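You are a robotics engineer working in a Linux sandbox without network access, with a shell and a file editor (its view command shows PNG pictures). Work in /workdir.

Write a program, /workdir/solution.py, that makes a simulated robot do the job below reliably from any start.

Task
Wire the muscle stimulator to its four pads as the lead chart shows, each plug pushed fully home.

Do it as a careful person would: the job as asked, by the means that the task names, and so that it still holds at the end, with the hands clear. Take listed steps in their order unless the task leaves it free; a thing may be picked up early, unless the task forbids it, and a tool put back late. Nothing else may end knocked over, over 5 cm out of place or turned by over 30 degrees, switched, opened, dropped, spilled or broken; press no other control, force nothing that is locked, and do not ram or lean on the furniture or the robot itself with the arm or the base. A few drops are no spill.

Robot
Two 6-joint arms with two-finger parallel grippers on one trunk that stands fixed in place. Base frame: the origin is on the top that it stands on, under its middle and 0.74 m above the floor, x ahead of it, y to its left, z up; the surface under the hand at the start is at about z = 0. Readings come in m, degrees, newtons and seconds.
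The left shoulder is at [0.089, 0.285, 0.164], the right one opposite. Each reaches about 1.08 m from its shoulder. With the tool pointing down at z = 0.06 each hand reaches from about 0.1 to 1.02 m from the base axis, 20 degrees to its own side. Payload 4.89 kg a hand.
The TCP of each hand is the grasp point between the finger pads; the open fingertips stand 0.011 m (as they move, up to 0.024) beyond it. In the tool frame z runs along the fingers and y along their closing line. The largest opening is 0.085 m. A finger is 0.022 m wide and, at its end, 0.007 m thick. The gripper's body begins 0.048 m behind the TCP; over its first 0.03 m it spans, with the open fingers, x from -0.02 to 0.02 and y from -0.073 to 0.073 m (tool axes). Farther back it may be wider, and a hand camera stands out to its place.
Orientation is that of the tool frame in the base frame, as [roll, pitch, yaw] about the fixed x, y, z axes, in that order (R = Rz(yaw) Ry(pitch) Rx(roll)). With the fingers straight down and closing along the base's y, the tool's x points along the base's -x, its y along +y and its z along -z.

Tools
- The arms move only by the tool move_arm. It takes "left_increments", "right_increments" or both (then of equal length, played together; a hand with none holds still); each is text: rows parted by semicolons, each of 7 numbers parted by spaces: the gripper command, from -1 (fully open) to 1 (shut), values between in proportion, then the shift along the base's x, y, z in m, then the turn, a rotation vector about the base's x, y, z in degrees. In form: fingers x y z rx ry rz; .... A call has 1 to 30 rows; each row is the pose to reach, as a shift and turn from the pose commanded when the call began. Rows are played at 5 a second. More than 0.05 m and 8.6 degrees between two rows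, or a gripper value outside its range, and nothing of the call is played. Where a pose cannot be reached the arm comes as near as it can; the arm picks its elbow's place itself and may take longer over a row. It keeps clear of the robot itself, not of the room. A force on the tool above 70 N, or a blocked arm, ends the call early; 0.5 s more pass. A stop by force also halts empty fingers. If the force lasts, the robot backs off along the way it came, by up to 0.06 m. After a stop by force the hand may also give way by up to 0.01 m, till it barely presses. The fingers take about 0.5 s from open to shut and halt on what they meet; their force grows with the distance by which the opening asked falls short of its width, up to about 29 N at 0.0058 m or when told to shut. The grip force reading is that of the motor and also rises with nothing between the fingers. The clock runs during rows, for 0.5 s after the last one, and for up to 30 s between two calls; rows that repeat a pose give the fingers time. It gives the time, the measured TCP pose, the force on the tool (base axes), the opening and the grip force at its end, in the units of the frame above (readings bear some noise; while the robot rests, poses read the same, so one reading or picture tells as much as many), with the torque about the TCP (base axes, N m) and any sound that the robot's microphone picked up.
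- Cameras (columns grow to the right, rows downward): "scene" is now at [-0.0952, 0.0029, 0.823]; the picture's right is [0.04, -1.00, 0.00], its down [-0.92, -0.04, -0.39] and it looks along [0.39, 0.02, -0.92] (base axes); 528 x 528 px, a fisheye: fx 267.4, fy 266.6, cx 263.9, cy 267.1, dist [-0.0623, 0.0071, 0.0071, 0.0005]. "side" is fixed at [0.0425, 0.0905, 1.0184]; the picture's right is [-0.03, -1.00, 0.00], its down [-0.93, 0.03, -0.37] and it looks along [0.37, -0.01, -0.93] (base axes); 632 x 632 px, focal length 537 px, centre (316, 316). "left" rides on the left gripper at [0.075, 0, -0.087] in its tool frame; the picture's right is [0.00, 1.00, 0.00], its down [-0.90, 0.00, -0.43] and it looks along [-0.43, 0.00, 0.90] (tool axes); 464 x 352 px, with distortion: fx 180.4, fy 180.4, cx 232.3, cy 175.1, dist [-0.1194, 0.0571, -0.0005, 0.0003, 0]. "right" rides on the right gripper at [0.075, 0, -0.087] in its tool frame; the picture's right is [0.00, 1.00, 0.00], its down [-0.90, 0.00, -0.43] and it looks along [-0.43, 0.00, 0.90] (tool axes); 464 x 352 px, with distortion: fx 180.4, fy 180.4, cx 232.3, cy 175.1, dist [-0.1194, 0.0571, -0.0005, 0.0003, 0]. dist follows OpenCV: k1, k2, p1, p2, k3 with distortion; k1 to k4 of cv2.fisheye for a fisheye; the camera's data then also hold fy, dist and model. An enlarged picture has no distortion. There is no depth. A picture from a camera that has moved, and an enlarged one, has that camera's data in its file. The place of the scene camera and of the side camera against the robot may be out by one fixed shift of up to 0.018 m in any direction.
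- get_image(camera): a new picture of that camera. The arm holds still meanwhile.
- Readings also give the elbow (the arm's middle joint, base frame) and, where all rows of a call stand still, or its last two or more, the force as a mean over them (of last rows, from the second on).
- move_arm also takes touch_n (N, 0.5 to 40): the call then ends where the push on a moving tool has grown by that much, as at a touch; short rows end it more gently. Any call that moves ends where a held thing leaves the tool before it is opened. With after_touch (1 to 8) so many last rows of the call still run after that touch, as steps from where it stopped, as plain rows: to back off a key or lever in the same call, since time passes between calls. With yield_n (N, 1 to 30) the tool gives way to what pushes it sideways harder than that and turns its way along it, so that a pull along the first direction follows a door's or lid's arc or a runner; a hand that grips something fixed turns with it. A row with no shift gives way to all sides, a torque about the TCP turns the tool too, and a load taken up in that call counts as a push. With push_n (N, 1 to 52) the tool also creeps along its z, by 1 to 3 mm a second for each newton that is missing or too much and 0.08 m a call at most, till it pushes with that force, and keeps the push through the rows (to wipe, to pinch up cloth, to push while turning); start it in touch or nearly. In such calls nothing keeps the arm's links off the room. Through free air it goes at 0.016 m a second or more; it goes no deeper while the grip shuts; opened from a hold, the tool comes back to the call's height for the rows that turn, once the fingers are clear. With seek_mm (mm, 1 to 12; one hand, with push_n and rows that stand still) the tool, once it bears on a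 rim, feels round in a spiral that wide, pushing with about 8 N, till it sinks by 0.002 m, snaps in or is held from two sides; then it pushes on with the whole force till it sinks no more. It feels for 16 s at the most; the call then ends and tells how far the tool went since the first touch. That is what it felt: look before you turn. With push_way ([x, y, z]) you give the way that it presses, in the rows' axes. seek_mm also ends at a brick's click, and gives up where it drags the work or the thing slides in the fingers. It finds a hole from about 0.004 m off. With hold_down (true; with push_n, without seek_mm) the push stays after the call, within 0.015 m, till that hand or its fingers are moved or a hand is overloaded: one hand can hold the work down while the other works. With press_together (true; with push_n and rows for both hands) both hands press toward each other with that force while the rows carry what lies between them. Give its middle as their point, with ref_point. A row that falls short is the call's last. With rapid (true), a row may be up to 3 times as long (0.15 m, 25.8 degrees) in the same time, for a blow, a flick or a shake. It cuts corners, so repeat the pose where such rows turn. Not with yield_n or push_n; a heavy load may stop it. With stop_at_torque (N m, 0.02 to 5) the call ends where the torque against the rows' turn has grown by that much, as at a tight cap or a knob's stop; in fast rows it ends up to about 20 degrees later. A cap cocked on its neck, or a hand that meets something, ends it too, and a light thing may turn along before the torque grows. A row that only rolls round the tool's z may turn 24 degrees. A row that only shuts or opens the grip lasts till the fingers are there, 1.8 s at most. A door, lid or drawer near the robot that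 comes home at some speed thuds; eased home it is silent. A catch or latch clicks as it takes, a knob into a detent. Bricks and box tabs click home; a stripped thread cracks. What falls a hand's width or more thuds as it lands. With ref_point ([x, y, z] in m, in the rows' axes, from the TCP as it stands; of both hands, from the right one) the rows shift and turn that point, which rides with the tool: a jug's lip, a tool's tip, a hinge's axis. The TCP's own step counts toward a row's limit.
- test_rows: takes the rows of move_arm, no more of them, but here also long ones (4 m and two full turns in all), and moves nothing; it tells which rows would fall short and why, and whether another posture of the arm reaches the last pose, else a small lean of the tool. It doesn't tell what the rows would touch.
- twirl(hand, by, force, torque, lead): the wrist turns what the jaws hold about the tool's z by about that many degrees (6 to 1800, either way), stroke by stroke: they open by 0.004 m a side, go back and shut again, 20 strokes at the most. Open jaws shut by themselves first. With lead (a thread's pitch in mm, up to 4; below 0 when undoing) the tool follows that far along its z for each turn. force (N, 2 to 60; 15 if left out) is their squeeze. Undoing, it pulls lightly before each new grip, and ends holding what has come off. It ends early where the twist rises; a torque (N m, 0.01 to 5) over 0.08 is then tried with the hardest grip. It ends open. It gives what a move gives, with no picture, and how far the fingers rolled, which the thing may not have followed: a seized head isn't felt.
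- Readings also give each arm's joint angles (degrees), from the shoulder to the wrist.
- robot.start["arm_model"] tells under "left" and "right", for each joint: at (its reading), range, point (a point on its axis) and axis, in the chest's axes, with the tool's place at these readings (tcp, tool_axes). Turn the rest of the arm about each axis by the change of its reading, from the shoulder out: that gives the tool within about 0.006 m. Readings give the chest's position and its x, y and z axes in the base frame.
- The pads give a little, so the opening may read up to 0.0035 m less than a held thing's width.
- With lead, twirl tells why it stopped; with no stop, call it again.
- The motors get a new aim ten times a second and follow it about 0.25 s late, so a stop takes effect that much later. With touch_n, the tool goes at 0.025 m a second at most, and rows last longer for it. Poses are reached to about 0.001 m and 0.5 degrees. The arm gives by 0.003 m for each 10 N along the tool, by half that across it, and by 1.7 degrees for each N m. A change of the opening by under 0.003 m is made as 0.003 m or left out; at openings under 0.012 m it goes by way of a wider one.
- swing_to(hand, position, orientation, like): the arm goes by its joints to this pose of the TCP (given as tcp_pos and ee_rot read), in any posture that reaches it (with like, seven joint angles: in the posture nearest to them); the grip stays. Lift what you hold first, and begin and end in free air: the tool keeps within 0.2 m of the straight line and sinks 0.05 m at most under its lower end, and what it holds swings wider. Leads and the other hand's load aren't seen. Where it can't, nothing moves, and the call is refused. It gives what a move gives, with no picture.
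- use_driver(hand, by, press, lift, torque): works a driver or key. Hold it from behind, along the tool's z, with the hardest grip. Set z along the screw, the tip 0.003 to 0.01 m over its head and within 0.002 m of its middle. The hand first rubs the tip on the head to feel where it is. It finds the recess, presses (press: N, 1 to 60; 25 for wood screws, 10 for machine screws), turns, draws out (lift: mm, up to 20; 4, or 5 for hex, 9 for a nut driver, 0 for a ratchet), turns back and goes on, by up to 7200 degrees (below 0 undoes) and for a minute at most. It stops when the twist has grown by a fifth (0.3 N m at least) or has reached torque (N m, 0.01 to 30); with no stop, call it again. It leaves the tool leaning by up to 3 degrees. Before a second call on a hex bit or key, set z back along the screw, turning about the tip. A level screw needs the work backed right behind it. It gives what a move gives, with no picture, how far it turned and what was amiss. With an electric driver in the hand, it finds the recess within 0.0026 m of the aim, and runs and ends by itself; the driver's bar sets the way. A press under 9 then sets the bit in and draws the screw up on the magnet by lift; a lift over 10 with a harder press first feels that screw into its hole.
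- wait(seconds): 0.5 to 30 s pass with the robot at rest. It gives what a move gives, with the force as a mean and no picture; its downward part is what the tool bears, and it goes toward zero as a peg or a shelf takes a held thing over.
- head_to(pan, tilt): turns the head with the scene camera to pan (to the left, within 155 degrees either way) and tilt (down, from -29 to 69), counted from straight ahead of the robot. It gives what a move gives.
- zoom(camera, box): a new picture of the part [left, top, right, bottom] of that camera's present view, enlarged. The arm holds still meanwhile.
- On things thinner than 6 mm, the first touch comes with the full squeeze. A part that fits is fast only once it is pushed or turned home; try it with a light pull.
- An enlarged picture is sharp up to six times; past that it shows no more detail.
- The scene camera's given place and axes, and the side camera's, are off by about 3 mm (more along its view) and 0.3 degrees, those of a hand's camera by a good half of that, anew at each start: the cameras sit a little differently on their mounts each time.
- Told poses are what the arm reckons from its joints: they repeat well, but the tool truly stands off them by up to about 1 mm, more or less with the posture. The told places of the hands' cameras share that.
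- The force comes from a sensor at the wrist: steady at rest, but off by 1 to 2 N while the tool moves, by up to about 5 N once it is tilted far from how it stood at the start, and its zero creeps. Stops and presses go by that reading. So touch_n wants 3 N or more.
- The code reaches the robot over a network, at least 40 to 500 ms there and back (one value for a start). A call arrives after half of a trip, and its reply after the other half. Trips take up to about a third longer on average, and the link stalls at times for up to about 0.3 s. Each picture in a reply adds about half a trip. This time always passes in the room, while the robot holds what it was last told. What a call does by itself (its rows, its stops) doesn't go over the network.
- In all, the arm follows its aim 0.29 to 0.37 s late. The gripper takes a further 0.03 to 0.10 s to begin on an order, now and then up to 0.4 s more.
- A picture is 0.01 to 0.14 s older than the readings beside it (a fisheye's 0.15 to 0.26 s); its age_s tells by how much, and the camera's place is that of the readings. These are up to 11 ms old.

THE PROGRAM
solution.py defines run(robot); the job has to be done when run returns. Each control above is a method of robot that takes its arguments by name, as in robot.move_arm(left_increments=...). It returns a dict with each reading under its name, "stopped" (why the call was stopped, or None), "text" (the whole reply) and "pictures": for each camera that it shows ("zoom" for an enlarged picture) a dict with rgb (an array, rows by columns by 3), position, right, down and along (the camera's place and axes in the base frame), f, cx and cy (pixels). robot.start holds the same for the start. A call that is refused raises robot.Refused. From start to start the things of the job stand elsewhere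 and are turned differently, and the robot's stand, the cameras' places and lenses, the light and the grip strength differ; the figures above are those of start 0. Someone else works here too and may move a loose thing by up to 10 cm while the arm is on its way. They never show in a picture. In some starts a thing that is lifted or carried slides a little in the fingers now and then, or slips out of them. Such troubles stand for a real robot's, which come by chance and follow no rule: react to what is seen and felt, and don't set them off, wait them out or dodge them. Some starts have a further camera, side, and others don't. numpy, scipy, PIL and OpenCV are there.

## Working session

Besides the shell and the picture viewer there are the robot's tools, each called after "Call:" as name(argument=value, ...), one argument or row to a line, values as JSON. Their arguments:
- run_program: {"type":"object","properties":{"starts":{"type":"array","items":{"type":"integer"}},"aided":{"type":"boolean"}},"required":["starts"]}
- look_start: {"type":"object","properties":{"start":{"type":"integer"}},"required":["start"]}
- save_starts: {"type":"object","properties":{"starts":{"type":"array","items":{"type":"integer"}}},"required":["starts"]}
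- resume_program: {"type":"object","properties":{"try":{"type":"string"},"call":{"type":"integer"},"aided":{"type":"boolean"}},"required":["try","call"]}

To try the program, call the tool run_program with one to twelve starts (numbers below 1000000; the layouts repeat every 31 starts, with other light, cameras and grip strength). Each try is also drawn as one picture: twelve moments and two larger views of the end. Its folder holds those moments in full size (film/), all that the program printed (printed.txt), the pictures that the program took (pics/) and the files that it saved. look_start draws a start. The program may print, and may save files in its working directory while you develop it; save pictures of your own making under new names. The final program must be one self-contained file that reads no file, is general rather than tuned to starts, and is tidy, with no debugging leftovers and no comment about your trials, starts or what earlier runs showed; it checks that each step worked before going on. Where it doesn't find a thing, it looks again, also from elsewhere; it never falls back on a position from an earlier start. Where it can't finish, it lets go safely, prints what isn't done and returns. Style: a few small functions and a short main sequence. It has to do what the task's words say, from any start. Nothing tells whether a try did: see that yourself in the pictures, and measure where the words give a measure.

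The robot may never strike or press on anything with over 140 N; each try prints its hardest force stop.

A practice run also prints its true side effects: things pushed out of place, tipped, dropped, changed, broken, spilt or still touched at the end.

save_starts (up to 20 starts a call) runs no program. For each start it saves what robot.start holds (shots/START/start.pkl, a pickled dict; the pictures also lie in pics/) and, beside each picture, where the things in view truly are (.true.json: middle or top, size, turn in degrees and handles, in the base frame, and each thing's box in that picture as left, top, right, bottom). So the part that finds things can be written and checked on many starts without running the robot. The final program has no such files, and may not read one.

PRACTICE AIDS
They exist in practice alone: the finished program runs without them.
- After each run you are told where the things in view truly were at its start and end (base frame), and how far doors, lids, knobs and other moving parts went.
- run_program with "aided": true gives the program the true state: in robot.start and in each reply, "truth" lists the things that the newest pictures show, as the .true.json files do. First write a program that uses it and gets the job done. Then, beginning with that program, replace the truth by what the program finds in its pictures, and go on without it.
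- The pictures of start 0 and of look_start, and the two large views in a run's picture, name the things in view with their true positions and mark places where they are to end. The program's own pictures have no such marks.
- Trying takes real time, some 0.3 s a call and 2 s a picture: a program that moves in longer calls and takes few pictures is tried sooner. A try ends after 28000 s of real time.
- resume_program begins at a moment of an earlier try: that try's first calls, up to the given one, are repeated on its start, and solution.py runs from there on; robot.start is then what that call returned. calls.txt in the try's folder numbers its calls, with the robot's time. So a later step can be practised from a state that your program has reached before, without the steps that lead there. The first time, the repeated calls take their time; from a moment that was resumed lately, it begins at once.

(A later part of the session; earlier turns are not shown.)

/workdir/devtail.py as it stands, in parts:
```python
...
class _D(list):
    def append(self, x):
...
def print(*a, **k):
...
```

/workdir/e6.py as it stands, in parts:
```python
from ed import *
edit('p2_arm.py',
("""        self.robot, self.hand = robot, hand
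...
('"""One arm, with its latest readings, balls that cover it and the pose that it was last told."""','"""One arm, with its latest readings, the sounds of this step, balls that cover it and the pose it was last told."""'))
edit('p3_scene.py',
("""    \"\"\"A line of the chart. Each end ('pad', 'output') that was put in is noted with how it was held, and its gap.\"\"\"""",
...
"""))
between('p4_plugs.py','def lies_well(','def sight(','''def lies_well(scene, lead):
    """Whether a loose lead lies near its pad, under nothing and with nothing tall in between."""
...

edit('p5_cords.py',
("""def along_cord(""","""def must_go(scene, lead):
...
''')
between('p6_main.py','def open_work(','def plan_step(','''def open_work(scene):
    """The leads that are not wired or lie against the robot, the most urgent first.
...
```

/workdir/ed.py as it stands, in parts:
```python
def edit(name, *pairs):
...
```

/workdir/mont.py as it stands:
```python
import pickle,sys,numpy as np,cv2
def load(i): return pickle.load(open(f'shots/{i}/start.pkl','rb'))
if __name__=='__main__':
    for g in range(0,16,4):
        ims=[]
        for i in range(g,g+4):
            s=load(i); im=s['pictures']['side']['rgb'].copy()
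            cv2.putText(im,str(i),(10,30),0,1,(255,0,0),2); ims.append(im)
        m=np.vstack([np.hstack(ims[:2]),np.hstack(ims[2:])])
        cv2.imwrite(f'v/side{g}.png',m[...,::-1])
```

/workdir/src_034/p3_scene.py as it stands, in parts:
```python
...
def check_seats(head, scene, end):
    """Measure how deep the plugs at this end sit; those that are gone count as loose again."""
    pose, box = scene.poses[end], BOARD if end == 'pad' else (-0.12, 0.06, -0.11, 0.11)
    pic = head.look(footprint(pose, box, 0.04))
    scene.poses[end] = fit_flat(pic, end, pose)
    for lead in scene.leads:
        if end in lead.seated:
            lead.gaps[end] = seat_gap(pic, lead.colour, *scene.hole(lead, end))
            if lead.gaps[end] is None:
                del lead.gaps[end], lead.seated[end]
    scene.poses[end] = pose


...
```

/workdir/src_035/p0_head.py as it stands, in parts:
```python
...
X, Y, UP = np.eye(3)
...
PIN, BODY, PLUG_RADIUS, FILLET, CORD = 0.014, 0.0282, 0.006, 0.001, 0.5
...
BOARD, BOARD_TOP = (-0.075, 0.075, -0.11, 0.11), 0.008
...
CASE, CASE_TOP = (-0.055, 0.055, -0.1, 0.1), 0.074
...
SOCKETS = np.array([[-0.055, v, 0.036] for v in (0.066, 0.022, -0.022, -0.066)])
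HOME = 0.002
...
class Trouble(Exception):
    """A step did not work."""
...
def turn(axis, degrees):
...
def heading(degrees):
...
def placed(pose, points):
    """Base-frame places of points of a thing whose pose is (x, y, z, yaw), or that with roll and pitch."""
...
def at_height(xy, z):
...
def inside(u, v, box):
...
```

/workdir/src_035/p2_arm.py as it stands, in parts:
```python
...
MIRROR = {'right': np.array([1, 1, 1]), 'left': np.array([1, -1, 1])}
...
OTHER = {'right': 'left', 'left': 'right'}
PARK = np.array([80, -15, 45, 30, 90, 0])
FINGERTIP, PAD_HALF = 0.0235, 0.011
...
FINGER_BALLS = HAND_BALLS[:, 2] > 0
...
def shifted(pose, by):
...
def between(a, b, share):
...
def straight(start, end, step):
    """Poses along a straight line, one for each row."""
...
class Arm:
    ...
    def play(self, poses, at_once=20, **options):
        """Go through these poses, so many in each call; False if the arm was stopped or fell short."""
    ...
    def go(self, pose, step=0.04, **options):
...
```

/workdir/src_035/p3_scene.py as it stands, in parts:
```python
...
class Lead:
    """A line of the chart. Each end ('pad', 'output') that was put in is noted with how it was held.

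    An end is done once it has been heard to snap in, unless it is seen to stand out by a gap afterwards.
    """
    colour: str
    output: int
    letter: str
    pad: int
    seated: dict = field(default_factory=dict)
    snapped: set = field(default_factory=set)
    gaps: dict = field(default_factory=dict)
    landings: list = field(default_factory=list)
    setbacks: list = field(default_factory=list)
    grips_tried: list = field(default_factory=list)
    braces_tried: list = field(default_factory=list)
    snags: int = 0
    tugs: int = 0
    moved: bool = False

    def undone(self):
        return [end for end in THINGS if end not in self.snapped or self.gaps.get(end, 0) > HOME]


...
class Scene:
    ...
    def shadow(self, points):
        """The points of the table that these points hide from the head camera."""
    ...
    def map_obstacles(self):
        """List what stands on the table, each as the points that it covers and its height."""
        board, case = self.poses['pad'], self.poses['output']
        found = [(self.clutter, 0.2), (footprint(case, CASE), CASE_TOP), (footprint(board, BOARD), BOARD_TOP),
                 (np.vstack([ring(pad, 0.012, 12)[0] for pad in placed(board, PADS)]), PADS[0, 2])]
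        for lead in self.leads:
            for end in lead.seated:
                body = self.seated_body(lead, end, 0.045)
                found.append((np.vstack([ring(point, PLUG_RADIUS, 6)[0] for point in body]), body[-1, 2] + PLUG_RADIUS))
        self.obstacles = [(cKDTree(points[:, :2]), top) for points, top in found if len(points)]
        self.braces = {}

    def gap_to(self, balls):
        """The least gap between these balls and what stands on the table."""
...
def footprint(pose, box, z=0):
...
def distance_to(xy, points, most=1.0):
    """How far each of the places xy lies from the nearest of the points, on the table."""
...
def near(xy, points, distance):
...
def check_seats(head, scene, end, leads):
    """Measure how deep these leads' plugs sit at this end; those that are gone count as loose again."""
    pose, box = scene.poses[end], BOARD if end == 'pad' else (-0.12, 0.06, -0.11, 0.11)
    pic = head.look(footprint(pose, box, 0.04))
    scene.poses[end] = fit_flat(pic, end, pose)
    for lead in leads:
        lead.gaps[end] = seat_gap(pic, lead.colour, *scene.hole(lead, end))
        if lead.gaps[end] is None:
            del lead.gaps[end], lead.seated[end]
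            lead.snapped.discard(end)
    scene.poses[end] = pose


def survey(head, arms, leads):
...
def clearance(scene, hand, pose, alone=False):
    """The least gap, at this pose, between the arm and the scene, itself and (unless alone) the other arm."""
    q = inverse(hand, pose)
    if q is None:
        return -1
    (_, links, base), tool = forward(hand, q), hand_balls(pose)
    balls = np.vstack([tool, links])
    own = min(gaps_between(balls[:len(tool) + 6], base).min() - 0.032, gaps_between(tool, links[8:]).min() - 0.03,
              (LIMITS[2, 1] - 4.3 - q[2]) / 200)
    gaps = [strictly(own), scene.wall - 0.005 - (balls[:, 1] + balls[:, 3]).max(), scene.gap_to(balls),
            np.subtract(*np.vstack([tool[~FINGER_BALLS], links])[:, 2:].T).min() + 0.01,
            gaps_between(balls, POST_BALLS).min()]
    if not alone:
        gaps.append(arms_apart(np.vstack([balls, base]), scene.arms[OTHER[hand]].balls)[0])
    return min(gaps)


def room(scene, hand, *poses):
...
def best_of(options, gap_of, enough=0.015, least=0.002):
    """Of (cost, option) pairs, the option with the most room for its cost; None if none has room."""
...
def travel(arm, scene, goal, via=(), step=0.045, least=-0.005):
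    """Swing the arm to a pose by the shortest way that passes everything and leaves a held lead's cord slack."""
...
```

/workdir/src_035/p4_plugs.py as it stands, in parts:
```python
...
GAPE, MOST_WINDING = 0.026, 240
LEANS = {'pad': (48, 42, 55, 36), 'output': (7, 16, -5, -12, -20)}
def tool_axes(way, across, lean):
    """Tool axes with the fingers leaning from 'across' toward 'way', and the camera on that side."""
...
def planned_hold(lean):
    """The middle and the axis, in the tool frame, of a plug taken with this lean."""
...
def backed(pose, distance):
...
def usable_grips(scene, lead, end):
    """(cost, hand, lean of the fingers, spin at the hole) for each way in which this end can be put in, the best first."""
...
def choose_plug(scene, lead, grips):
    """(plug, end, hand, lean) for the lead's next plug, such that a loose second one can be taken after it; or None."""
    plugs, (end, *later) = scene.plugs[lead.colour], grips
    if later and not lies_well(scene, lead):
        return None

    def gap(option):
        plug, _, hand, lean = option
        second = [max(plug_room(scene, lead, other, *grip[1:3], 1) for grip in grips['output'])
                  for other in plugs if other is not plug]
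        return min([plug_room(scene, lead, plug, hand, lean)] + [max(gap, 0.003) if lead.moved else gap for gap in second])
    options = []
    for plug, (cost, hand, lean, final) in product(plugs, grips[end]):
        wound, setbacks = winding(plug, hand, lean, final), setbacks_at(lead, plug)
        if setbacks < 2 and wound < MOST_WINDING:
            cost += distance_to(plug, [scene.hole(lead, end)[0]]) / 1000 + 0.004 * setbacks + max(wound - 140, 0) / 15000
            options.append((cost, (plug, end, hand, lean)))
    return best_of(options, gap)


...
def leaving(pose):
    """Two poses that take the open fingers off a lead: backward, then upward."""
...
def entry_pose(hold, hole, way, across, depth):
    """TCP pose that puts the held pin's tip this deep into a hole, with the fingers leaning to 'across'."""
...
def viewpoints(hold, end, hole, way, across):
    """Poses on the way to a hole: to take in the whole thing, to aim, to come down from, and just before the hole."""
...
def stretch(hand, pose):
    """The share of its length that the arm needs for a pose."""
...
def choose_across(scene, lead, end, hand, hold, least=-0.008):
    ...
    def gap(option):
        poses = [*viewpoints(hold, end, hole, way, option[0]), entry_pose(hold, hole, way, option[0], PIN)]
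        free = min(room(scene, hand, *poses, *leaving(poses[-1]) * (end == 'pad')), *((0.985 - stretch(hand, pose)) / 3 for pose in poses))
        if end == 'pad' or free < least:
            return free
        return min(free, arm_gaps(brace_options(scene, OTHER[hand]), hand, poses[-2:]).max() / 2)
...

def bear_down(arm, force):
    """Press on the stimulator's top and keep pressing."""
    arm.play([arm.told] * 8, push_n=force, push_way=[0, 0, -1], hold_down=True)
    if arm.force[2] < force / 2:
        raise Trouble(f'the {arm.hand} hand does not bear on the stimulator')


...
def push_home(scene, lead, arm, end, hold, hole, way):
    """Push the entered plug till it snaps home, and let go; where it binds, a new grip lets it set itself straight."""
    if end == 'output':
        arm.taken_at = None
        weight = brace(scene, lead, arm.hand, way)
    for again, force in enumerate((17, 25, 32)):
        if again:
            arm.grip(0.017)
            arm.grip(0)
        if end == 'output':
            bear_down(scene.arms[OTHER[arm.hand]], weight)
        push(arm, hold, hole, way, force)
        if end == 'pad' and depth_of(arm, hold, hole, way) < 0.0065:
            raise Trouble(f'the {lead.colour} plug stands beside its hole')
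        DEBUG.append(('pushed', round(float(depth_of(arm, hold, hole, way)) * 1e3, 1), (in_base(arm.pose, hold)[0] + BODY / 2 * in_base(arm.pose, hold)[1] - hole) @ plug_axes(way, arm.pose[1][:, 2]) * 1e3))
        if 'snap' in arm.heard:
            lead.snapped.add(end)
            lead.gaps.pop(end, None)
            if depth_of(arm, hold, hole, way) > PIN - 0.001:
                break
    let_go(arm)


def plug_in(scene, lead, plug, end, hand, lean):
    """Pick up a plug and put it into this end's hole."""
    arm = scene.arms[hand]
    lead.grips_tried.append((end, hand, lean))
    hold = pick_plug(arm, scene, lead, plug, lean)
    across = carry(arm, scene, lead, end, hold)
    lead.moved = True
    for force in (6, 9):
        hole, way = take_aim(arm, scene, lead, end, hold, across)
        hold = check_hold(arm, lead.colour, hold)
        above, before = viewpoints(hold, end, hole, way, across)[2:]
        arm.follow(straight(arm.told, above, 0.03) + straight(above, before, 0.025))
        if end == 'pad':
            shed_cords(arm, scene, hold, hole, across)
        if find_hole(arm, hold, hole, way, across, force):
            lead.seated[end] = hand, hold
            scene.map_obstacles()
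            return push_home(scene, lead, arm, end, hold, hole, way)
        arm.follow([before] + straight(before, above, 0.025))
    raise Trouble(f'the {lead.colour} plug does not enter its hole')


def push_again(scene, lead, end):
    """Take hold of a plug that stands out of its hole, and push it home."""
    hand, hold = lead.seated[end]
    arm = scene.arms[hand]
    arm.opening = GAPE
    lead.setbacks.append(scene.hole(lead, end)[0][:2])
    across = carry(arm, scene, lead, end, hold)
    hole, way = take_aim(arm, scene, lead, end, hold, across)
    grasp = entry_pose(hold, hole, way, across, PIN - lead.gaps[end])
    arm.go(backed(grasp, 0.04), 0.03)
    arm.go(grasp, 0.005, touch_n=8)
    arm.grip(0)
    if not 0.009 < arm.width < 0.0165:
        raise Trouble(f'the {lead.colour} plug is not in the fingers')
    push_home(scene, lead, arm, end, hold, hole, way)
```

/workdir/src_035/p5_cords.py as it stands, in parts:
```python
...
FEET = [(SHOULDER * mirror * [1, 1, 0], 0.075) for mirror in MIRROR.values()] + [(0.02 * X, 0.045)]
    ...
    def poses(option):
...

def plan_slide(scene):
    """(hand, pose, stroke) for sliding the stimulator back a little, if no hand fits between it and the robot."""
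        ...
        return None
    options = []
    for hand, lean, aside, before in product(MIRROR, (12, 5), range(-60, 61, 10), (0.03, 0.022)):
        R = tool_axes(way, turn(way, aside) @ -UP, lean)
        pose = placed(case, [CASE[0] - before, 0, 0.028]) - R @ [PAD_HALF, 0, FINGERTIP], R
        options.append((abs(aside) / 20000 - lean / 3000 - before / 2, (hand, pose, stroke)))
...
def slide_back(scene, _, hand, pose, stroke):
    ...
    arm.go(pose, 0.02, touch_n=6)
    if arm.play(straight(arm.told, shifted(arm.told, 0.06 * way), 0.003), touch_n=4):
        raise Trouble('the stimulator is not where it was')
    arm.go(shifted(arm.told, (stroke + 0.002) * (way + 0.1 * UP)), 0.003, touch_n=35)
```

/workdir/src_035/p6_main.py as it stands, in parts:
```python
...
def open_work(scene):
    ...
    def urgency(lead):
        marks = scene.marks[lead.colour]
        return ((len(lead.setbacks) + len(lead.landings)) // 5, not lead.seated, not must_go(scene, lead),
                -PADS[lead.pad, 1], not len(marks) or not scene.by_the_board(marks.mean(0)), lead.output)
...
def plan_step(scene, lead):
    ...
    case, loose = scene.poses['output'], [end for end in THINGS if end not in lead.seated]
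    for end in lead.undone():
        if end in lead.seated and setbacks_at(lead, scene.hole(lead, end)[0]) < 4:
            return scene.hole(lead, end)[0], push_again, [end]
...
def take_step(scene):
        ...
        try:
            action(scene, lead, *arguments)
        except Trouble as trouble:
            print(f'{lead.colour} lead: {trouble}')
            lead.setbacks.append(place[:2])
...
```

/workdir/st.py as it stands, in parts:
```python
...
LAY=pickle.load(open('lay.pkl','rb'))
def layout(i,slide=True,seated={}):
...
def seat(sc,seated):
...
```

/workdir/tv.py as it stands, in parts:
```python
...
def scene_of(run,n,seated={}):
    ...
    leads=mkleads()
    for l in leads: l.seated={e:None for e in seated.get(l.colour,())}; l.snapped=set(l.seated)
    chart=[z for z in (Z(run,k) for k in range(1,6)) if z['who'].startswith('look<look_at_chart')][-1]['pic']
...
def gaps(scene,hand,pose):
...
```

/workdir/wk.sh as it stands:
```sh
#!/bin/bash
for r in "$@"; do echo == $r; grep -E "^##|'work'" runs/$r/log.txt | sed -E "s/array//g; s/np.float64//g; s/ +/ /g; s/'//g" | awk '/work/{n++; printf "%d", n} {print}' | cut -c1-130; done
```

View /workdir/v/m.png

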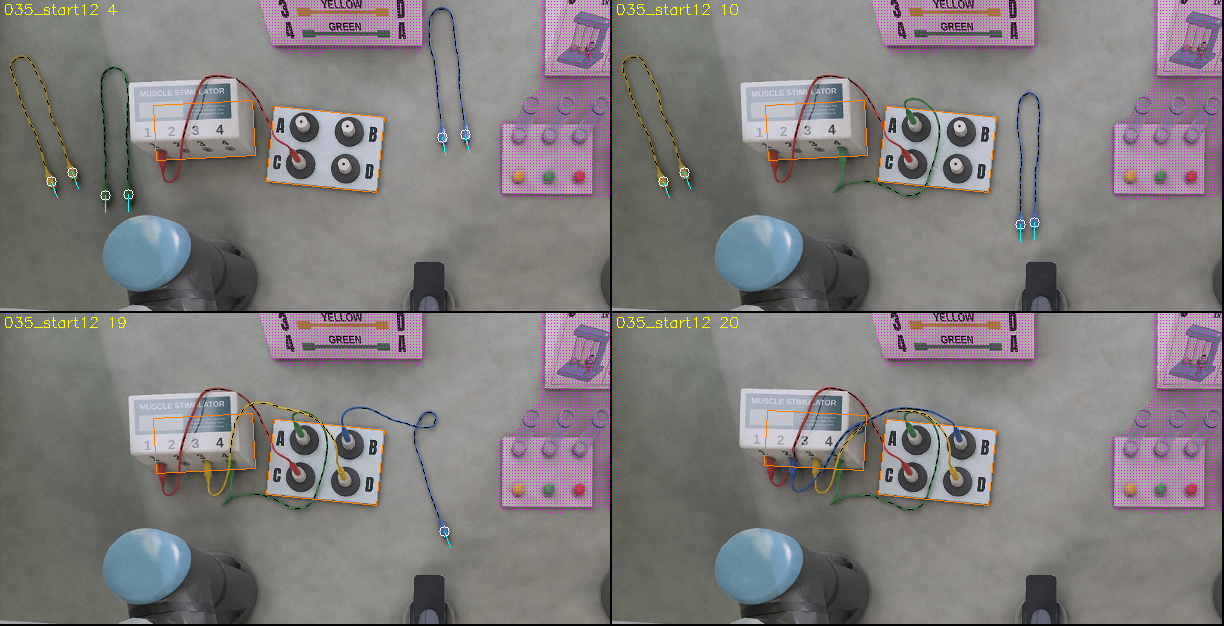

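```bash
cd /workdir && cat > q.py <<'EOF'
from ed import *
edit('p2_arm.py',
("PARK = np.array", "LINK_CAPS = np.array([0, 0, 0, 0.012])\nPARK = np.array"),
)
edit('p3_scene.py',
("""    \"\"\"A line of the chart. Each end ('pad', 'output') that was put in is noted with how it was held.
""","""    \"\"\"A line of the chart, with the ends ('pad', 'output') that were put in and what has been tried so far.
"""),
("    seated: dict = field(default_factory=dict)\n","    seated: set = field(default_factory=set)\n"),
("    snags: int = 0\n","    tries: int = 0\n    snags: int = 0\n    wipes: int = 0\n"),
("            for end in lead.seated:\n                body","            for end in lead.seated & lead.snapped:\n                body"),
("""            del lead.gaps[end], lead.seated[end]
            lead.snapped.discard(end)
""","""            del lead.gaps[end]
            lead.seated.discard(end)
        if lead.gaps.get(end, PIN) > HOME:
            lead.snapped.discard(end)
"""),
("""    An end is done once it has been heard to snap in, unless it is seen to stand out by a gap afterwards.
""","""    An end is done once it has been heard to snap in, unless it is seen to stand out afterwards.
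"""),
("if end not in self.snapped or self.gaps.get(end, 0) > HOME]","if end not in self.snapped]"),
("""    balls = np.vstack([tool, links])
    own = min(""","""    balls, wide = np.vstack([tool, links]), np.vstack([tool, links + LINK_CAPS])
    own = min("""),
("""scene.wall - 0.005 - (balls[:, 1] + balls[:, 3]).max(), scene.gap_to(balls),
            np.subtract(*np.vstack([tool[~FINGER_BALLS], links])[:, 2:].T).min() + 0.01,""",
"""scene.wall - 0.005 - (balls[:, 1] + balls[:, 3]).max(), scene.gap_to(wide),
            np.subtract(*np.vstack([tool[~FINGER_BALLS], wide[len(tool):]])[:, 2:].T).min() + 0.01,"""),
)
edit('p4_plugs.py',
("""        free = min(room(scene, hand, *poses, *leaving(poses[-1]) * (end == 'pad')), *((0.985 - stretch(hand, pose)) / 3 for pose in poses))
""","""        if end in lead.seated:
            poses[2:4] = backed(poses[-1], 0.04), shifted(poses[-1], -lead.gaps[end] * way)
        free = min(room(scene, hand, *poses, *leaving(poses[-1]) * (end == 'pad')),
                   *((0.985 - stretch(hand, pose)) / 3 for pose in poses))
"""),
("wound < MOST_WINDING:","wound < MOST_WINDING + 60 * (lead.tries >= 3):"),
("""def bear_down(arm, force):
    \"\"\"Press on the stimulator's top and keep pressing.\"\"\"
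    arm.play([arm.told] * 8, push_n=force, push_way=[0, 0, -1], hold_down=True)
    if arm.force[2] < force / 2:
        raise Trouble(f'the {arm.hand} hand does not bear on the stimulator')
""","""def bear_down(arm, force, against=None):
    \"\"\"Press on the stimulator's top and keep pressing; the arm is springy, so it leans against a push that is to come.\"\"\"
    press = {'push_n': force, 'push_way': [0, 0, -1], 'hold_down': True}
    arm.play([arm.told] * 8, **press)
    if arm.force[2] < force / 2:
        raise Trouble(f'the {arm.hand} hand does not bear on the stimulator')
    for _ in range(0 if against is None else 3):
        lacking = 12 * against - arm.force * [1, 1, 0]
        if np.linalg.norm(lacking) > 3:
            arm.play([shifted(arm.told, -0.0003 * lacking * share) for share in (0.5, 1, 1, 1)], **press)
"""),
("bear_down(scene.arms[OTHER[arm.hand]], weight)","bear_down(scene.arms[OTHER[arm.hand]], weight, way)"),
("""            lead.snapped.add(end)
            lead.gaps.pop(end, None)
""","""            lead.snapped.add(end)
            scene.map_obstacles()
"""),
("""            lead.seated[end] = hand, hold
            scene.map_obstacles()
""","""            lead.seated.add(end)
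            lead.tries = 0
"""),
("""    hand, hold = lead.seated[end]
    arm = scene.arms[hand]
    arm.opening = GAPE
""","""    _, hand, lean, _ = usable_grips(scene, lead, end)[0]
    arm, hold = scene.arms[hand], planned_hold(lean)
    arm.opening = GAPE
    lead.grips_tried.append((end, hand, lean))
"""),
)
edit('p5_cords.py',
("""    for hand, lean, aside, before in product(MIRROR, (12, 5), range(-60, 61, 10), (0.03, 0.022)):""",
"""    for hand, lean, aside, before in product(MIRROR, (12, 5, 0), range(-60, 61, 10), (0.03, 0.022, 0.012)):"""),
("[CASE[0] - before, 0, 0.028]","[CASE[0] - before, 0, 0.042]"),
("""    if arm.play(straight(arm.told, shifted(arm.told, 0.06 * way), 0.003), touch_n=4):
        raise""","""    arm.play(straight(arm.told, shifted(arm.told, 0.06 * way), 0.003), touch_n=4)
    if 'force' not in (arm.stopped or ''):
        raise"""),
("def plan_slide(scene):", '''def draped(scene, lead):
    """Whether another cord comes down from the stimulator's top across a lead's output, where its plug would trap it."""
    hole, way = scene.hole(lead, 'output')
    column = scene.shadow(np.array([hole - a * way + b * UP for a, b in product((0, 0.012, 0.024), (0, 0.018, 0.036))]))
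    top = scene.shadow(footprint(scene.poses['output'], (-0.05, -0.02, -0.095, 0.095), CASE_TOP))
    return any(near(marks, column, 0.008).any() and near(marks, top, 0.004).any()
               for colour, marks in scene.marks.items() if colour != lead.colour)


def plan_wipe(scene, lead):
    """(hand, start, end) for wiping cords off the stimulator's top: first toward the board, then the other way; or None."""
    case, options = scene.poses['output'], []
    side = np.sign(scene.poses['pad'][1] - case[1]) * (-1) ** lead.wipes
    for hand, yaw, lean, reach in product(MIRROR, range(0, 360, 45), (0, 20, 40), (0.115, 0.09, 0.07)):
        R = tool_axes(heading(case[3] + yaw), -UP, lean)
        tips = placed(case, at_height(np.array([[0.035, -0.075 * side], [-reach, 0.06 * side]]), CASE_TOP + 0.001))
        options.append((lean / 8000 - reach / 5, (hand, *((tip - R @ [-PAD_HALF * np.sign(lean), 0, FINGERTIP], R) for tip in tips))))
    return best_of(options, lambda option: room(scene, option[0], *(shifted(pose, z * UP) for z in (0.012, 0.07)
                                                                    for pose in straight(*option[1:], 0.05) + [option[1]])))


def wipe(scene, lead, hand, start, end):
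    """Stroke the shut fingers over the stimulator's top and off its front, giving up where a cord pulls."""
    arm = scene.arms[hand]
    arm.opening = 0
    lead.wipes += 1
    travel(arm, scene, shifted(start, 0.06 * UP))
    arm.go(shifted(start, 0.01 * UP), 0.02)
    arm.play(straight(arm.told, start, 0.004), touch_n=4)
    arm.play(straight(arm.told, shifted(end, (arm.told[0] - start[0]) * UP), 0.005), 30, touch_n=6)
    arm.play(straight(arm.told, shifted(between(arm.told, start, 0.15), 0.07 * UP), 0.02))


def plan_slide(scene):'''),
)
edit('p6_main.py',
("(len(lead.setbacks) + len(lead.landings)) // 5","lead.tries // 5"),
("""    for end in lead.undone():
        if end in lead.seated and""","""    if lead.undone() == ['output'] and lead.wipes < 2 and draped(scene, lead) and (choice := plan_wipe(scene, lead)):
        return choice[1][0], wipe, choice
    for end in lead.undone():
        if end in lead.seated and"""),
("""        try:
            action(scene, lead, *arguments)
""","""        lead.tries += 1
        try:
            action(scene, lead, *arguments)
"""),
)
EOF
python q.py && sed -i 's/l.seated={e:None for e in seated.get(l.colour,())}/l.seated=set(seated.get(l.colour,()))/' tv.py && grep -n "seated" hw2.py st*.py tv1.py | head -20; grep -h -o "stopped in.*\|blocked.*" runs/035_start20/log.txt | sed -E 's/[0-9.]+//g' | sort | uniq -c | sort -rn | head; grep "slide_back" runs/035_start20/log.txt | cut -c1-260; cat tv1.py st1.py st5.py
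```

```text
hw2.py:7:        l.seated={e:None for e in d['seated'][l.colour]}; l.snapped=set(l.seated); l.moved=bool(l.seated)
hw2.py:18:            loose=[e for e in THINGS if e not in lead.seated]
st.py:5:def layout(i,slide=True,seated={}):
st.py:9:    seat(sc,seated); return sc
st.py:10:def seat(sc,seated):
st.py:11:    for l in sc.leads: l.seated={e:None for e in seated.get(l.colour,())}; l.snapped=set(l.seated)
st1.py:6:        for name,seated in (('none',{}),('all',{m.colour:('pad','output') for m in sc.leads if m is not l}|{l.colour:('pad',)})):
st1.py:7:            seat(sc,seated)
      1 stopped in row  (right hand): the force on the tool changed by as much as was asked; the commanded pose now lies on the row's line, as far along as the tool got
      1 blocked; the commanded pose is now the measured
    ('work', 'red', ['pad', 'output'], 'slide_back', array([0.286, 0.446, 0.   , 6.   ]), (np.float64(0.028264640978537144),))
25 t49 travel<slide_back<take_step r [0.1992 0.2923 0.4386] [-161, 26, -55] F [-0.3, -0.2, 0.5] w 0.0 23.4   
26 t53 travel<slide_back<take_step r [0.1907 0.3647 0.0696] [-120, -3, 2] F [0.8, 0.7, 1.6] w 0.0 23.7   
27 t56 slide_back<take_step<run r [0.1915 0.4172 0.0425] [-120, -3, 2] F [1.0, -0.2, 1.6] w 0.0 24.0   
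28 t59 slide_back<take_step<run r [0.2114 0.4193 0.0416] [-120, -2, 2] F [0.8, 0.6, 1.3] w 0.0 23.6   row 9 (right hand): the arm was blocked; the commanded pose is now the measured
29 t62 slide_back<take_step<run r [0.2336 0.4239 0.0471] [-120, -2, 2] F [-9.2, -1.1, 2.5] w 0.0 19.1   
from tv import *
import tv
import sys
def draw(scene,pics,z=0.004):
    step=0.002; xy=grid((0,-0.5),(0.66,1.0),step); im=np.ascontiguousarray(np.uint8(np.clip(vis(top_view(pics,at_height(xy,z)))*1.1,0,255))[::-1,::-1])
    def px(p): return (int(round((1.0-p[1])/step)),int(round((0.66-p[0])/step)))
    for p in scene.clutter: cv2.circle(im,px(p),0,(255,0,255),-1)
    cv2.line(im,px((0,scene.wall)),px((0.66,scene.wall)),(255,0,255),1)
    for c in HUES:
        for p in scene.cords[c]: cv2.line(im,px(p[:3]-0.004*heading(p[3])),px(p[:3]+0.004*heading(p[3])),(0,0,0),1)
        for p in scene.plugs[c]: cv2.circle(im,px(p),5,(255,255,255),1); cv2.line(im,px(p),px(p[:3]+0.035*heading(p[3])),(0,255,255),1)
    for pose,box in ((scene.poses['pad'],BOARD),(scene.poses['output'],CASE)):
        cv2.polylines(im,[np.int32([px(placed(pose,[u,v,0])) for u,v in ((box[0],box[2]),(box[1],box[2]),(box[1],box[3]),(box[0],box[3]))])],True,(255,128,0),1)
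    return im
class FakeHead(Head):
    def __init__(s,pics,chart=None): s.pics=list(pics); s.chart=chart; s.first=None
    def look_over(s,*a): return s.pics.pop(0)
    def behind_chart(s,xy): return np.zeros(xy.shape[:-1],bool) if s.chart is None else Head.behind_chart(s,xy)
def mkleads(): return [Lead('red',0,'C',2),Lead('blue',1,'B',1),Lead('yellow',2,'D',3),Lead('green',3,'A',0)]
def chartpic(pics):
    for p in pics:
        try: find_bars(p); return p
        except Trouble: pass
if __name__=='__main__':
    ims=[]
    for i in map(int,sys.argv[1:]):
        pics,T=survey_data(i); t0=time.time(); sc=survey(FakeHead(pics,chartpic(pics)),fake_arms(),mkleads()); ims.append(draw(sc,pics)); print(i,round(time.time()-t0,1),round(sc.wall,3),[len(sc.cords[c]) for c in HUES],[len(sc.plugs[c]) for c in HUES])
    show(ims,2)
from st import *
for i in map(int,sys.argv[1:]):
    sc=layout(i); print('layout',i,sc.poses['pad'][[0,1,3]].round(2).tolist(),sc.poses['output'][[0,1,3]].round(3).tolist(),flush=True)
    for l in sc.leads:
        row=[]
        for name,seated in (('none',{}),('all',{m.colour:('pad','output') for m in sc.leads if m is not l}|{l.colour:('pad',)})):
            seat(sc,seated)
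            try: g=usable_grips(sc,l,'output'); row.append(' '.join(f'{h[0]}{le}:{c*1e3:.0f}' for c,h,le,s in g))
            except Trouble: row.append('NONE')
        print('  ',l.output+1,' | '.join(row),flush=True)
# first plan for each lead of each layout, and whether the fake arms can run it
from st import *
for i in map(int,sys.argv[1:]):
    sc=layout(i); print('layout',i,sc.poses['pad'][[0,1,3]].round(2).tolist(),sc.poses['output'][[0,1,3]].round(3).tolist(),flush=True)
    for l in open_work(sc):
        t0=time.time()
        try:
            place,act,a=plan_step(sc,l); s=f'{act.__name__} {np.round(place,2).tolist()} pinned={pinned_by(sc,l)}'
            if act is plug_in: s+=f' {a[1:]}'
            if act is move_lead:
                hand,spot,stance,hang,place_,height,path=a; s+=f' {hand} {stance} hang {hang:.2f} h {height:.2f} -> {path[-1][0].round(2).tolist()}'
                arm=sc.arms[hand]
                try:
                    travel(arm,sc,backed(pinch_pose(spot,*stance),0.09)); arm.set(pinch_pose(spot,*stance))
                    up=lifting(hand,arm.told,height); Q=up+straight(up[-1],path[0],0.025)+path[1:]
                    s+=f' clr {min(clearance(sc,hand,p) for p in Q)*1e3:.0f} maxrow {max(rows_apart(a,b,0.05) for a,b in zip(Q,Q[1:])):.2f}'
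                    arm.set(leaving(path[-1])[1]); park(arm,sc)
                except Trouble as e: s+=' EXEC '+str(e)
                sc.arms=fake_arms()
        except Trouble as e: s='TROUBLE '+str(e)
        print('  ',l.colour,s,f'{time.time()-t0:.1f}s',flush=True)
```

```bash
cd /workdir && cat > q.py <<'EOF'
from ed import *
edit('p3_scene.py',
("for end in lead.seated & lead.snapped:","for end in lead.seated.difference(lead.undone()):"),
("""            lead.seated.discard(end)
        if lead.gaps.get(end, PIN) > HOME:
            lead.snapped.discard(end)
""","""            lead.seated.discard(end)
            lead.snapped.discard(end)
"""),
("unless it is seen to stand out afterwards.","unless it is seen to stand out by a gap afterwards."),
("if end not in self.snapped]","if end not in self.snapped or self.gaps.get(end, 0) > HOME]"),
)
edit('p4_plugs.py',
("""            lead.snapped.add(end)
""","""            lead.snapped.add(end)
            lead.gaps.pop(end, None)
"""))
EOF
python q.py; sed -i 's/l.seated={e:None for e in seated.get(l.colour,())}/l.seated=set(seated.get(l.colour,()))/' st.py; sed -i "s/l.seated={e:None for e in d\['seated'\]\[l.colour\]}/l.seated=set(d['seated'][l.colour])/" hw2.py; cat st.py; (python st1.py 5 6 14 16 > a.txt & python st1.py 19 20 12 13 > b.txt; wait); cat a.txt b.txt
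```

```text
# offline helpers: layouts -> scenes
from tv1 import *
import pickle, copy
LAY=pickle.load(open('lay.pkl','rb'))
def layout(i,slide=True,seated={}):
    d=copy.deepcopy(LAY[i]); leads=mkleads()
    sc=Scene(d['eye'],fake_arms(),leads,d['poses'],None,d['wall'],d['clutter'],d['marks'],d['cords'],d['plugs']); sc.first=copy.copy(sc); sc.first.poses=copy.deepcopy(sc.poses); sc.map_obstacles()
    if slide and (ch:=plan_slide(sc)): sc.poses['output'][:3]+=ch[2]*heading(sc.poses['output'][3])
    seat(sc,seated); return sc
def seat(sc,seated):
    for l in sc.leads: l.seated=set(seated.get(l.colour,())); l.snapped=set(l.seated)
    sc.map_obstacles()
layout 5 [0.23, 0.16, 6.0] [0.345, 0.402, 3.0]
   1 l-12:6 l-20:7 l-5:15 | l-12:6 l-20:7 l-5:15
   2 r7:6 l-12:8 l-20:9 r-12:12 r-20:12 l7:15 | l-12:8 l-20:9 r-12:12 r-20:12
   3 r7:2 l7:5 l-12:8 r-5:8 l16:9 l-20:9 r-12:10 r16:11 r-20:11 | r7:6 l-12:8 r-5:8 l-20:9 r-12:10 r-20:11
   4 r7:1 l7:2 r-5:4 l16:5 r16:6 r-12:8 r-20:9 l-12:12 | r7:1 l7:2 r-5:4 r16:6 l16:7 r-12:8 r-20:9 l-12:12
layout 6 [0.25, 0.26, 3.0] [0.335, 0.49, -3.0]
   1 l7:2 l16:3 l-5:6 l-12:8 l-20:9 | l7:2 l16:3 l-5:6 l-12:8 l-20:9
   2 l7:4 l-5:7 l16:8 l-12:8 l-20:9 | l-5:7 l-12:8 l-20:9 l7:10
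   3 l-20:9 l-12:9 r-20:13 | l-20:9 l-12:9 r-20:13
   4 r-12:6 r-20:10 l-20:13 r-5:14 | r-12:6 r-20:10 l-20:13
layout 14 [0.27, 0.2, 3.0] [0.334, 0.442, 3.0]
   1 l-5:4 l-12:7 l-20:8 l7:13 | l-5:7 l-12:8 l-20:9 l7:13
   2 l-20:9 l-12:11 r-20:13 | l-20:9 l-12:11 r-20:13
   3 l-12:8 l-20:9 r-5:11 r-12:12 r-20:12 l7:15 | l-12:8 l-20:9 r-5:11 r-12:12 r-20:12
   4 r-5:4 r-12:6 r-20:10 l16:12 r7:13 r16:13 | r-5:4 r-12:6 r-20:10 l16:12 r16:13 r7:13
layout 19 [0.23, 0.1, -9.0] [0.339, 0.352, 0.0]
   1 l-12:8 r-5:9 l-20:9 r7:10 r-12:12 | l-12:8 r-5:9 l-20:9 r-12:12
   2 r7:2 l7:5 r-5:7 l-12:8 r-12:9 l-20:9 r-20:9 l16:12 r16:14 | r7:5 r-5:7 l-12:8 r-12:9 l-20:9 r-20:9
   3 r7:2 l7:2 r16:4 l16:5 r-5:6 r-12:8 l-5:9 r-20:9 l-12:9 l-20:11 | r7:3 r16:6 r-5:6 r-12:8 l-5:9 r-20:9 l7:9 l-12:9 l-20:11
   4 r7:0 l7:1 r16:2 l16:3 l-5:4 r-5:4 l-12:6 r-12:6 l-20:7 r-20:7 | r7:0 l7:1 r16:2 l16:3 l-5:4 r-5:4 l-12:6 r-12:6 l-20:7 r-20:7
layout 20 [0.25, 0.21, 0.0] [0.314, 0.449, 6.0]
   1 l-20:8 l-12:8 l-5:10 | l-20:8 l-12:8 l-5:14
   2 l-20:12 | NONE
   3 l-20:10 r-12:12 r7:13 r-20:13 l7:15 | r-12:12 r-20:13
   4 l7:5 r7:6 l16:8 r-12:10 r-5:11 r-20:11 r16:16 | r-12:10 r-5:11 r-20:11 l7:13Traceback (most recent call last):
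  File "/workdir/st1.py", line 3, in <module>
    sc=layout(i); print('layout',i,sc.poses['pad'][[0,1,3]].round(2).tolist(),sc.poses['output'][[0,1,3]].round(3).tolist(),flush=True)
  File "/workdir/st.py", line 6, in layout
    d=copy.deepcopy(LAY[i]); leads=mkleads()
                    ~~~^^^
KeyError: 12
Traceback (most recent call last):
  File "/workdir/st1.py", line 3, in <module>
    sc=layout(i); print('layout',i,sc.poses['pad'][[0,1,3]].round(2).tolist(),sc.poses['output'][[0,1,3]].round(3).tolist(),flush=True)
  File "/workdir/st.py", line 6, in layout
    d=copy.deepcopy(LAY[i]); leads=mkleads()
                    ~~~^^^
KeyError: 16
```

```bash
cd /workdir && cat > q.py <<'EOF'
from st import *
for i in sorted(LAY):
    scene=layout(i,False); case = scene.poses['output']
    way, blockers = heading(case[3]), np.vstack([at_height(scene.clutter, 0), footprint(scene.poses['pad'], BOARD)])
    u, v, _ = ((blockers - case[:3]) @ turn(UP, case[3])).T
    ch=plan_slide(scene)
    print(i,case[[0,1,3]].round(3).tolist(),round(0.245 - distance_to(placed(case, SOCKETS), [foot for foot, _ in FEET]).min(),3),round(u[inside(u, v, (CASE[1], 1, CASE[2], CASE[3]))].min(initial=1) - CASE[1] - 0.005,3), ch and (ch[0],np.round(Rotation.from_matrix(ch[1][1]).as_euler('xyz',degrees=True)).tolist(),gaps(scene,ch[0],ch[1])))
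sc=layout(20); l=sc.leads[1]
seat(sc,{m.colour:('pad','output') for m in sc.leads if m is not l}|{l.colour:('pad',)})
hole,way=sc.hole(l,'output')
for hand in MIRROR:
  for lean in LEANS['output']:
    best=[]
    for a in range(-55,56,5):
        ac=turn(way,a)@-UP; hold=planned_hold(lean); poses=[*viewpoints(hold,'output',hole,way,ac),entry_pose(hold,hole,way,ac,PIN)]
        c=[clearance(sc,hand,p) for p in poses]; best.append((min(c),a,int(np.argmin(c)),gaps(sc,hand,poses[int(np.argmin(c))]),max(stretch(hand,p) for p in poses)))
    b=max(best,key=lambda t:t[0]); print(hand,lean,round(b[0]*1e3,1),b[1:])
EOF
python q.py
```

```text
0 [0.378, 0.202, 6.0] -0.056 0.94 None
1 [0.37, 0.424, 9.0] -0.008 0.03 None
2 [0.356, 0.498, -3.0] 0.007 0.111 None
3 [0.392, 0.2, -6.0] -0.076 0.1 None
4 [0.372, 0.418, 9.0] -0.008 0.94 None
5 [0.312, 0.4, 3.0] 0.049 0.055 ('left', [-119.0, -6.0, -7.0], ([37, 0, 156, 118, 142, -129], [348, 35, 107, 14, 26, 63, 27, 114, 118, 375, 160]))
6 [0.302, 0.492, -3.0] 0.061 0.056 ('left', [130.0, 0.0, -3.0], ([-85, -4, 143, 90, 89, 91], [179, 47, 159, 21, 131, 167, 17, 57, 140, 499, 327]))
7 [0.338, 0.396, 0.0] 0.022 0.94 ('right', [-140.0, -4.0, -3.0], ([65, 45, 91, 175, 79, -110], [426, 53, 141, 29, 64, 92, 430, 293, 127, 55, 15]))
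8 [0.392, 0.41, 3.0] -0.031 0.077 None
9 [0.356, 0.224, 6.0] -0.026 0.94 None
10 [0.378, 0.194, -6.0] -0.066 0.067 None
11 [0.336, 0.396, 0.0] 0.024 0.09 ('right', [-130.0, -3.0, -4.0], ([63, 48, 95, 191, 75, -107], [417, 46, 137, 25, 44, 64, 402, 266, 114, 55, 16]))
14 [0.334, 0.442, 3.0] 0.025 0.016 None
17 [0.398, 0.466, 21.0] -0.032 0.093 None
19 [0.306, 0.352, 0.0] 0.054 0.12 ('left', [-129.0, -8.0, -9.0], ([42, -7, 154, 119, 134, -132], [258, 45, 189, 29, 45, 77, 35, 122, 122, 418, 156]))
20 [0.286, 0.446, 6.0] 0.071 0.028 ('right', [-120.0, 0.0, 6.0], ([64, 55, 90, 200, 63, -107], [431, 37, 62, 5, 22, 21, 421, 247, 110, 11, 8]))
right 7 -10.1 (50, 3, ([67, 54, 82, 185, 75, -109], [401, 38, 63, 18, 44, 55, 36, 25, 6, 5, -7, 60, -5, 462, 276, 120, 9, -10]), np.float64(0.7671037248518604))
right 16 -29.1 (50, 3, ([70, 55, 83, 189, 86, -106], [402, 38, 86, 25, 43, 47, 37, 25, -2, -1, -5, 59, 2, 459, 272, 111, -2, -29]), np.float64(0.7622251745711853))
right -5 -7.5 (25, 3, ([67, 53, 64, 137, 74, -117], [391, 52, 28, 25, 88, 113, 102, 18, 123, 135, 3, 115, 26, 550, 329, 149, 24, -7]), np.float64(0.8764697052667736))
right -12 -3.8 (20, 3, ([66, 56, 56, 123, 70, -120], [381, 55, 24, 22, 96, 123, 110, 18, 151, 167, 7, 121, 32, 579, 334, 153, 32, -4]), np.float64(0.919085397178095))
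right -20 -0.5 (15, 4, ([64, 62, 41, 105, 65, -125], [369, 58, 28, 0, 105, 135, 127, 17, 179, 205, 10, 123, 37, 621, 332, 154, 55, 12]), np.float64(0.9706977340004941))
left 7 -326.7 (-55, 2, ([-99, -17, 148, 76, 85, 88], [163, 79, 146, 36, 152, 191, 166, 28, 253, 240, 51, 183, 86, -58, -7, 135, 430, 247]), np.float64(0.4141375066420607))
left 16 -470.1 (-55, 2, ([-109, -21, 151, 73, 85, 82], [173, 79, 155, 35, 153, 191, 182, 30, 271, 258, 51, 198, 87, -82, -25, 133, 420, 242]), np.float64(0.38776722382950424))
left -5 -27.7 (55, 3, ([10, -5, 160, 127, 140, -148], [393, 33, 52, 0, 38, 78, 45, 25, 92, 92, -8, 51, -13, 0, 100, 118, 356, 164]), np.float64(0.36933922016091014))
left -12 -11.7 (45, 4, ([0, -8, 156, 126, 132, -161], [397, 41, 35, -12, 55, 93, 90, 23, 137, 154, -7, 78, -1, 26, 121, 122, 349, 156]), np.float64(0.38298466276629084))
left -20 0.5 (-5, 2, ([-52, -39, 149, 92, 101, 135], [325, 108, 113, 48, 140, 146, 104, 41, 185, 149, 43, 147, 74, -4, 52, 135, 236, 10]), np.float64(0.41222476329340557))
```

```bash
cd /workdir && python sv.py 035_start20 1 2 035_start14:1 5 && ./wk.sh 035_start20 | head -60; python tab.py | sed -n '1,40p' | cut -c1-200
```

```text
== 035_start20
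1 (work, red, [pad, output], slide_back, ([0.286, 0.446, 0. , 6. ]), ((0.028264640978537144),))
## red lead: the right arm did not get there: None
2 (work, red, [pad, output], move_lead, ([ 0.1395, 0.1405, 0. , 170. ]), )
3 (work, red, [pad, output], plug_in, ([ 0.141 , 0.0265, 0. , 170. ]), (pad, right, 42))
4 (work, red, [output], move_lead, ([ 0.1815, 0.124 , 0. , 140. ]), )
5 (work, red, [output], plug_in, ([ 0.462, -0.038, 0. , 290. ]), (output, left, -20))
## red lead: there is no room to take it
6 (work, green, [pad, output], move_lead, ([ 0.5085, 0.6835, 0. , 170. ]), )
## red lead: there is no room to take it
7 (work, green, [pad, output], plug_in, ([ 0.1635, 0.0625, 0. , 150. ]), (pad, left, 48))
8 (work, green, [output], plug_in, ([ 0.192, 0.007, 0. , 220. ]), (output, left, 16))
## green lead: a cord lies across its plug
9 (work, green, [output], move_lead, ([ 0.2205, 0.0265, 0. , 40. ]), )
10 (work, green, [output], move_lead, ([ 0.5295, 0.025 , 0. , 20. ]), )
## red lead: there is no room to take it
11 (work, blue, [pad, output], move_lead, ([0.366 , 0.0265, 0. , 0. ]), )
## red lead: there is no room to take it
12 (work, blue, [pad, output], plug_in, ([ 0.192 , -0.0095, 0. , 170. ]), (pad, right, 48))
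## red lead: there is no room to take it
13 (work, blue, [output], move_lead, ([ 0.2805, 0.049 , 0. , 220. ]), )
## red lead: there is no room to take it
14 (work, blue, [output], plug_in, ([ 0.528 , -0.0305, 0. , 310. ]), (output, right, -20))
15 (work, blue, [output], push_again, ([0.2442, 0.4611, 0.036 ]), )
## red lead: there is no room to take it
16 (work, blue, [output], push_again, ([0.2462, 0.4611, 0.036 ]), )
## blue lead: the right arm did not get there: stopped in row 6 (right hand): the force on the tool changed by as much as was aske
## red lead: there is no room to take it
17 (work, yellow, [pad, output], move_lead, ([ 0.294, 0.694, 0. , 30. ]), )
## red lead: there is no room to take it
18 (work, yellow, [pad, output], plug_in, ([ 0.2895, -0.017 , 0. , 180. ]), (pad, right, 48))
## red lead: there is no room to take it
19 (work, yellow, [output], plug_in, ([ 0.3375, 0.031 , 0. , 310. ]), (output, right, 7))
## red lead: there is no room to take it
20 (work, green, [output], move_lead, ([ 0.4935, 0.0145, 0. , 10. ]), )
## red lead: there is no room to take it
{'name': 'red plug', 'centre': [0.204, -0.156, 0.006], 'size': [0.012, 0.012, 0.052], 'yaw': -102.0, 'tilt': 90, 'foot_top_z': [-0.001, 0.013], 'box': [442, 414, 450, 442]}
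{'muscle stimulator', 'blue lead', 'yellow lead', 'green plug', 'green lead', 'red plug', 'blue plug', 'lead chart', 'leaflet', 'yellow plug', 'red lead'}
0  C(0.58,-0.09,-85) S(0.37,0.20,-82) R:(0.20,-0.16,-12)(0.19,-0.20,-6) B:(0.23,-0.24,39)(0.24,-0.30,20) Y:(0.17,0.35,11)(0.18,0.31,11) G:(0.29,0.41,20)(0.31,0.37,17)
1  C(0.55,0.21,-82) S(0.37,0.42,-80) R:(0.29,0.00,11)(0.30,-0.04,11) B:(0.14,-0.08,6)(0.14,-0.12,6) Y:(0.11,0.61,30)(0.13,0.57,30) G:(0.24,0.59,-12)(0.23,0.55,-12)
2  S(0.35,0.49,-92) C(0.53,0.22,-88) R:(0.11,0.15,40)(0.14,0.11,39) B:(0.24,0.04,0)(0.24,-0.00,0) Y:(0.29,0.78,-11)(0.28,0.73,-11) G:(0.17,0.66,-6)(0.17,0.62,-6)
3  C(0.62,0.04,-86) S(0.38,0.20,-96) R:(0.20,-0.19,-32)(0.18,-0.23,-32) B:(0.33,-0.29,0)(0.33,-0.34,0) Y:(0.23,0.53,21)(0.25,0.49,21) G:(0.14,0.24,37)
4  C(0.59,0.17,-94) S(0.37,0.42,-80) R:(0.31,0.11,15)(0.32,0.06,15) B:(0.12,0.01,-6)(0.12,-0.04,-6) Y:(0.12,0.64,-32)(0.10,0.60,-32) G:(0.25,0.51,-21)(0.23,0.46,-21)
5  C(0.50,0.28,-108) R:(0.28,0.00,-23)(0.26,-0.04,-23) B:(0.17,-0.10,-25)(0.15,-0.14,-25) Y:(0.16,0.69,-9)(0.16,0.64,-9) G:(0.33,0.58,12)(0.34,0.54,12)
6  C(0.49,0.31,-83) R:(0.10,0.13,-32)(0.07,0.10,-39) B:(0.16,0.01,-9)(0.16,-0.04,-17) Y:(0.31,0.84,10)(0.32,0.79,10) G:(0.19,0.66,-16)(0.17,0.62,-16)
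7  C(0.57,0.09,-89) R:(0.36,0.01,17)(0.37,-0.03,17) B:(0.17,-0.05,-31)(0.14,-0.09,-31) Y:(0.17,0.57,-21)(0.15,0.53,-21) G:(0.31,0.57,17)(0.32,0.53,17)
8  C(0.61,0.18,-84) R:(0.14,0.09,-20)(0.13,0.05,-20) B:(0.37,-0.12,-19)(0.36,-0.16,-19) Y:(0.31,0.68,-16)(0.30,0.64,-15) G:(0.18,0.57,17)(0.19,0.53,18)
9  C(0.62,-0.05,-88) S(0.35,0.22,-85) R:(0.22,-0.19,18)(0.24,-0.23,18) B:(0.36,-0.32,35)(0.39,-0.36,35) Y:(0.33,0.54,8)(0.34,0.49,8) G:(0.17,0.34,7)(0.17,0.29,7)
10  C(0.58,0.02,-72) S(0.37,0.19,-96) R:(0.35,-0.20,4)(0.36,-0.25,4) B:(0.31,-0.28,6)(0.32,-0.33,6) Y:(0.28,0.49,-29)(0.26,0.45,-29) G:(0.12,0.30,3)(0.12,0.25,3)
11  C(0.57,0.19,-85) S(0.34,0.39,-89) R:(0.18,-0.00,-7)(0.18,-0.05,-7) B:(0.35,-0.10,-16)(0.34,-0.14,-16) Y:(0.33,0.71,-25)(0.31,0.67,-25) G:(0.20,0.48,-12)(0.19,0.44,-12)
12  C(0.59,0.17,-90) R:(0.18,0.05,-3)(0.18,0.00,-3) B:(0.34,-0.03,7)(0.35,-0.07,7) Y:(0.25,0.76,21)(0.27,0.71,21) G:(0.22,0.65,3)(0.23,0.60,3)
13  S(0.36,0.46,-87) C(0.61,0.29,-92) R:(0.15,0.12,-17)(0.14,0.07,-17) B:(0.21,0.06,-5)(0.20,0.01,-5) Y:(0.11,0.64,-15) G:(0.27,0.64,35)(0.30,0.60,35)
14  C(0.49,0.28,-83) S(0.33,0.44,-88) R:(0.12,0.12,32)(0.15,0.09,32) B:(0.25,-0.03,16)(0.27,-0.07,16) Y:(0.15,0.68,-23)(0.13,0.64,-23) G:(0.18,0.57,-37)(0.16,0.54,-37)
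15  S(0.36,0.41,-86) C(0.60,0.26,-86) R:(0.36,0.01,-26)(0.34,-0.04,-26) B:(0.12,0.00,-20)(0.10,-0.04,-20) Y:(0.25,0.67,37)(0.28,0.64,37) G:(0.23,0.59,-1)(0.23,0.55,-1)
16  C(0.51,0.25,-102) S(0.33,0.39,-94) R:(0.15,0.02,30)(0.17,-0.02,30) B:(0.21,-0.11,-19)(0.19,-0.15,-19) Y:(0.15,0.58,31)(0.17,0.54,31) G:(0.15,0.48,31)(0.18,0.45,31)
17  C(0.61,0.26,-94) R:(0.15,0.14,-25)(0.13,0.10,-25) B:(0.27,-0.02,-26)(0.25,-0.07,-26) Y:(0.25,0.73,26)(0.27,0.69,26) G:(0.25,0.57,21)(0.26,0.53,21)
18  C(0.59,0.20,-101) R:(0.22,0.09,17)(0.23,0.04,17) B:(0.21,-0.02,-36)(0.18,-0.05,-36) Y:(0.24,0.71,27)(0.26,0.67,27) G:(0.23,0.54,-7)(0.23,0.50,-7)
19  C(0.55,0.18,-101) S(0.31,0.35,-90) R:(0.23,-0.05,17)(0.24,-0.10,17) B:(0.08,-0.13,-5)(0.08,-0.17,-5) Y:(0.33,0.62,-14)(0.32,0.57,-14) G:(0.23,0.50,-21)(0.21,0.46,-21)
20  C(0.47,0.24,-78) R:(0.08,0.15,-18)(0.07,0.11,-18) B:(0.14,-0.02,11)(0.15,-0.07,11) Y:(0.09,0.61,14)(0.10,0.57,14) G:(0.27,0.66,4)(0.28,0.62,4)
```

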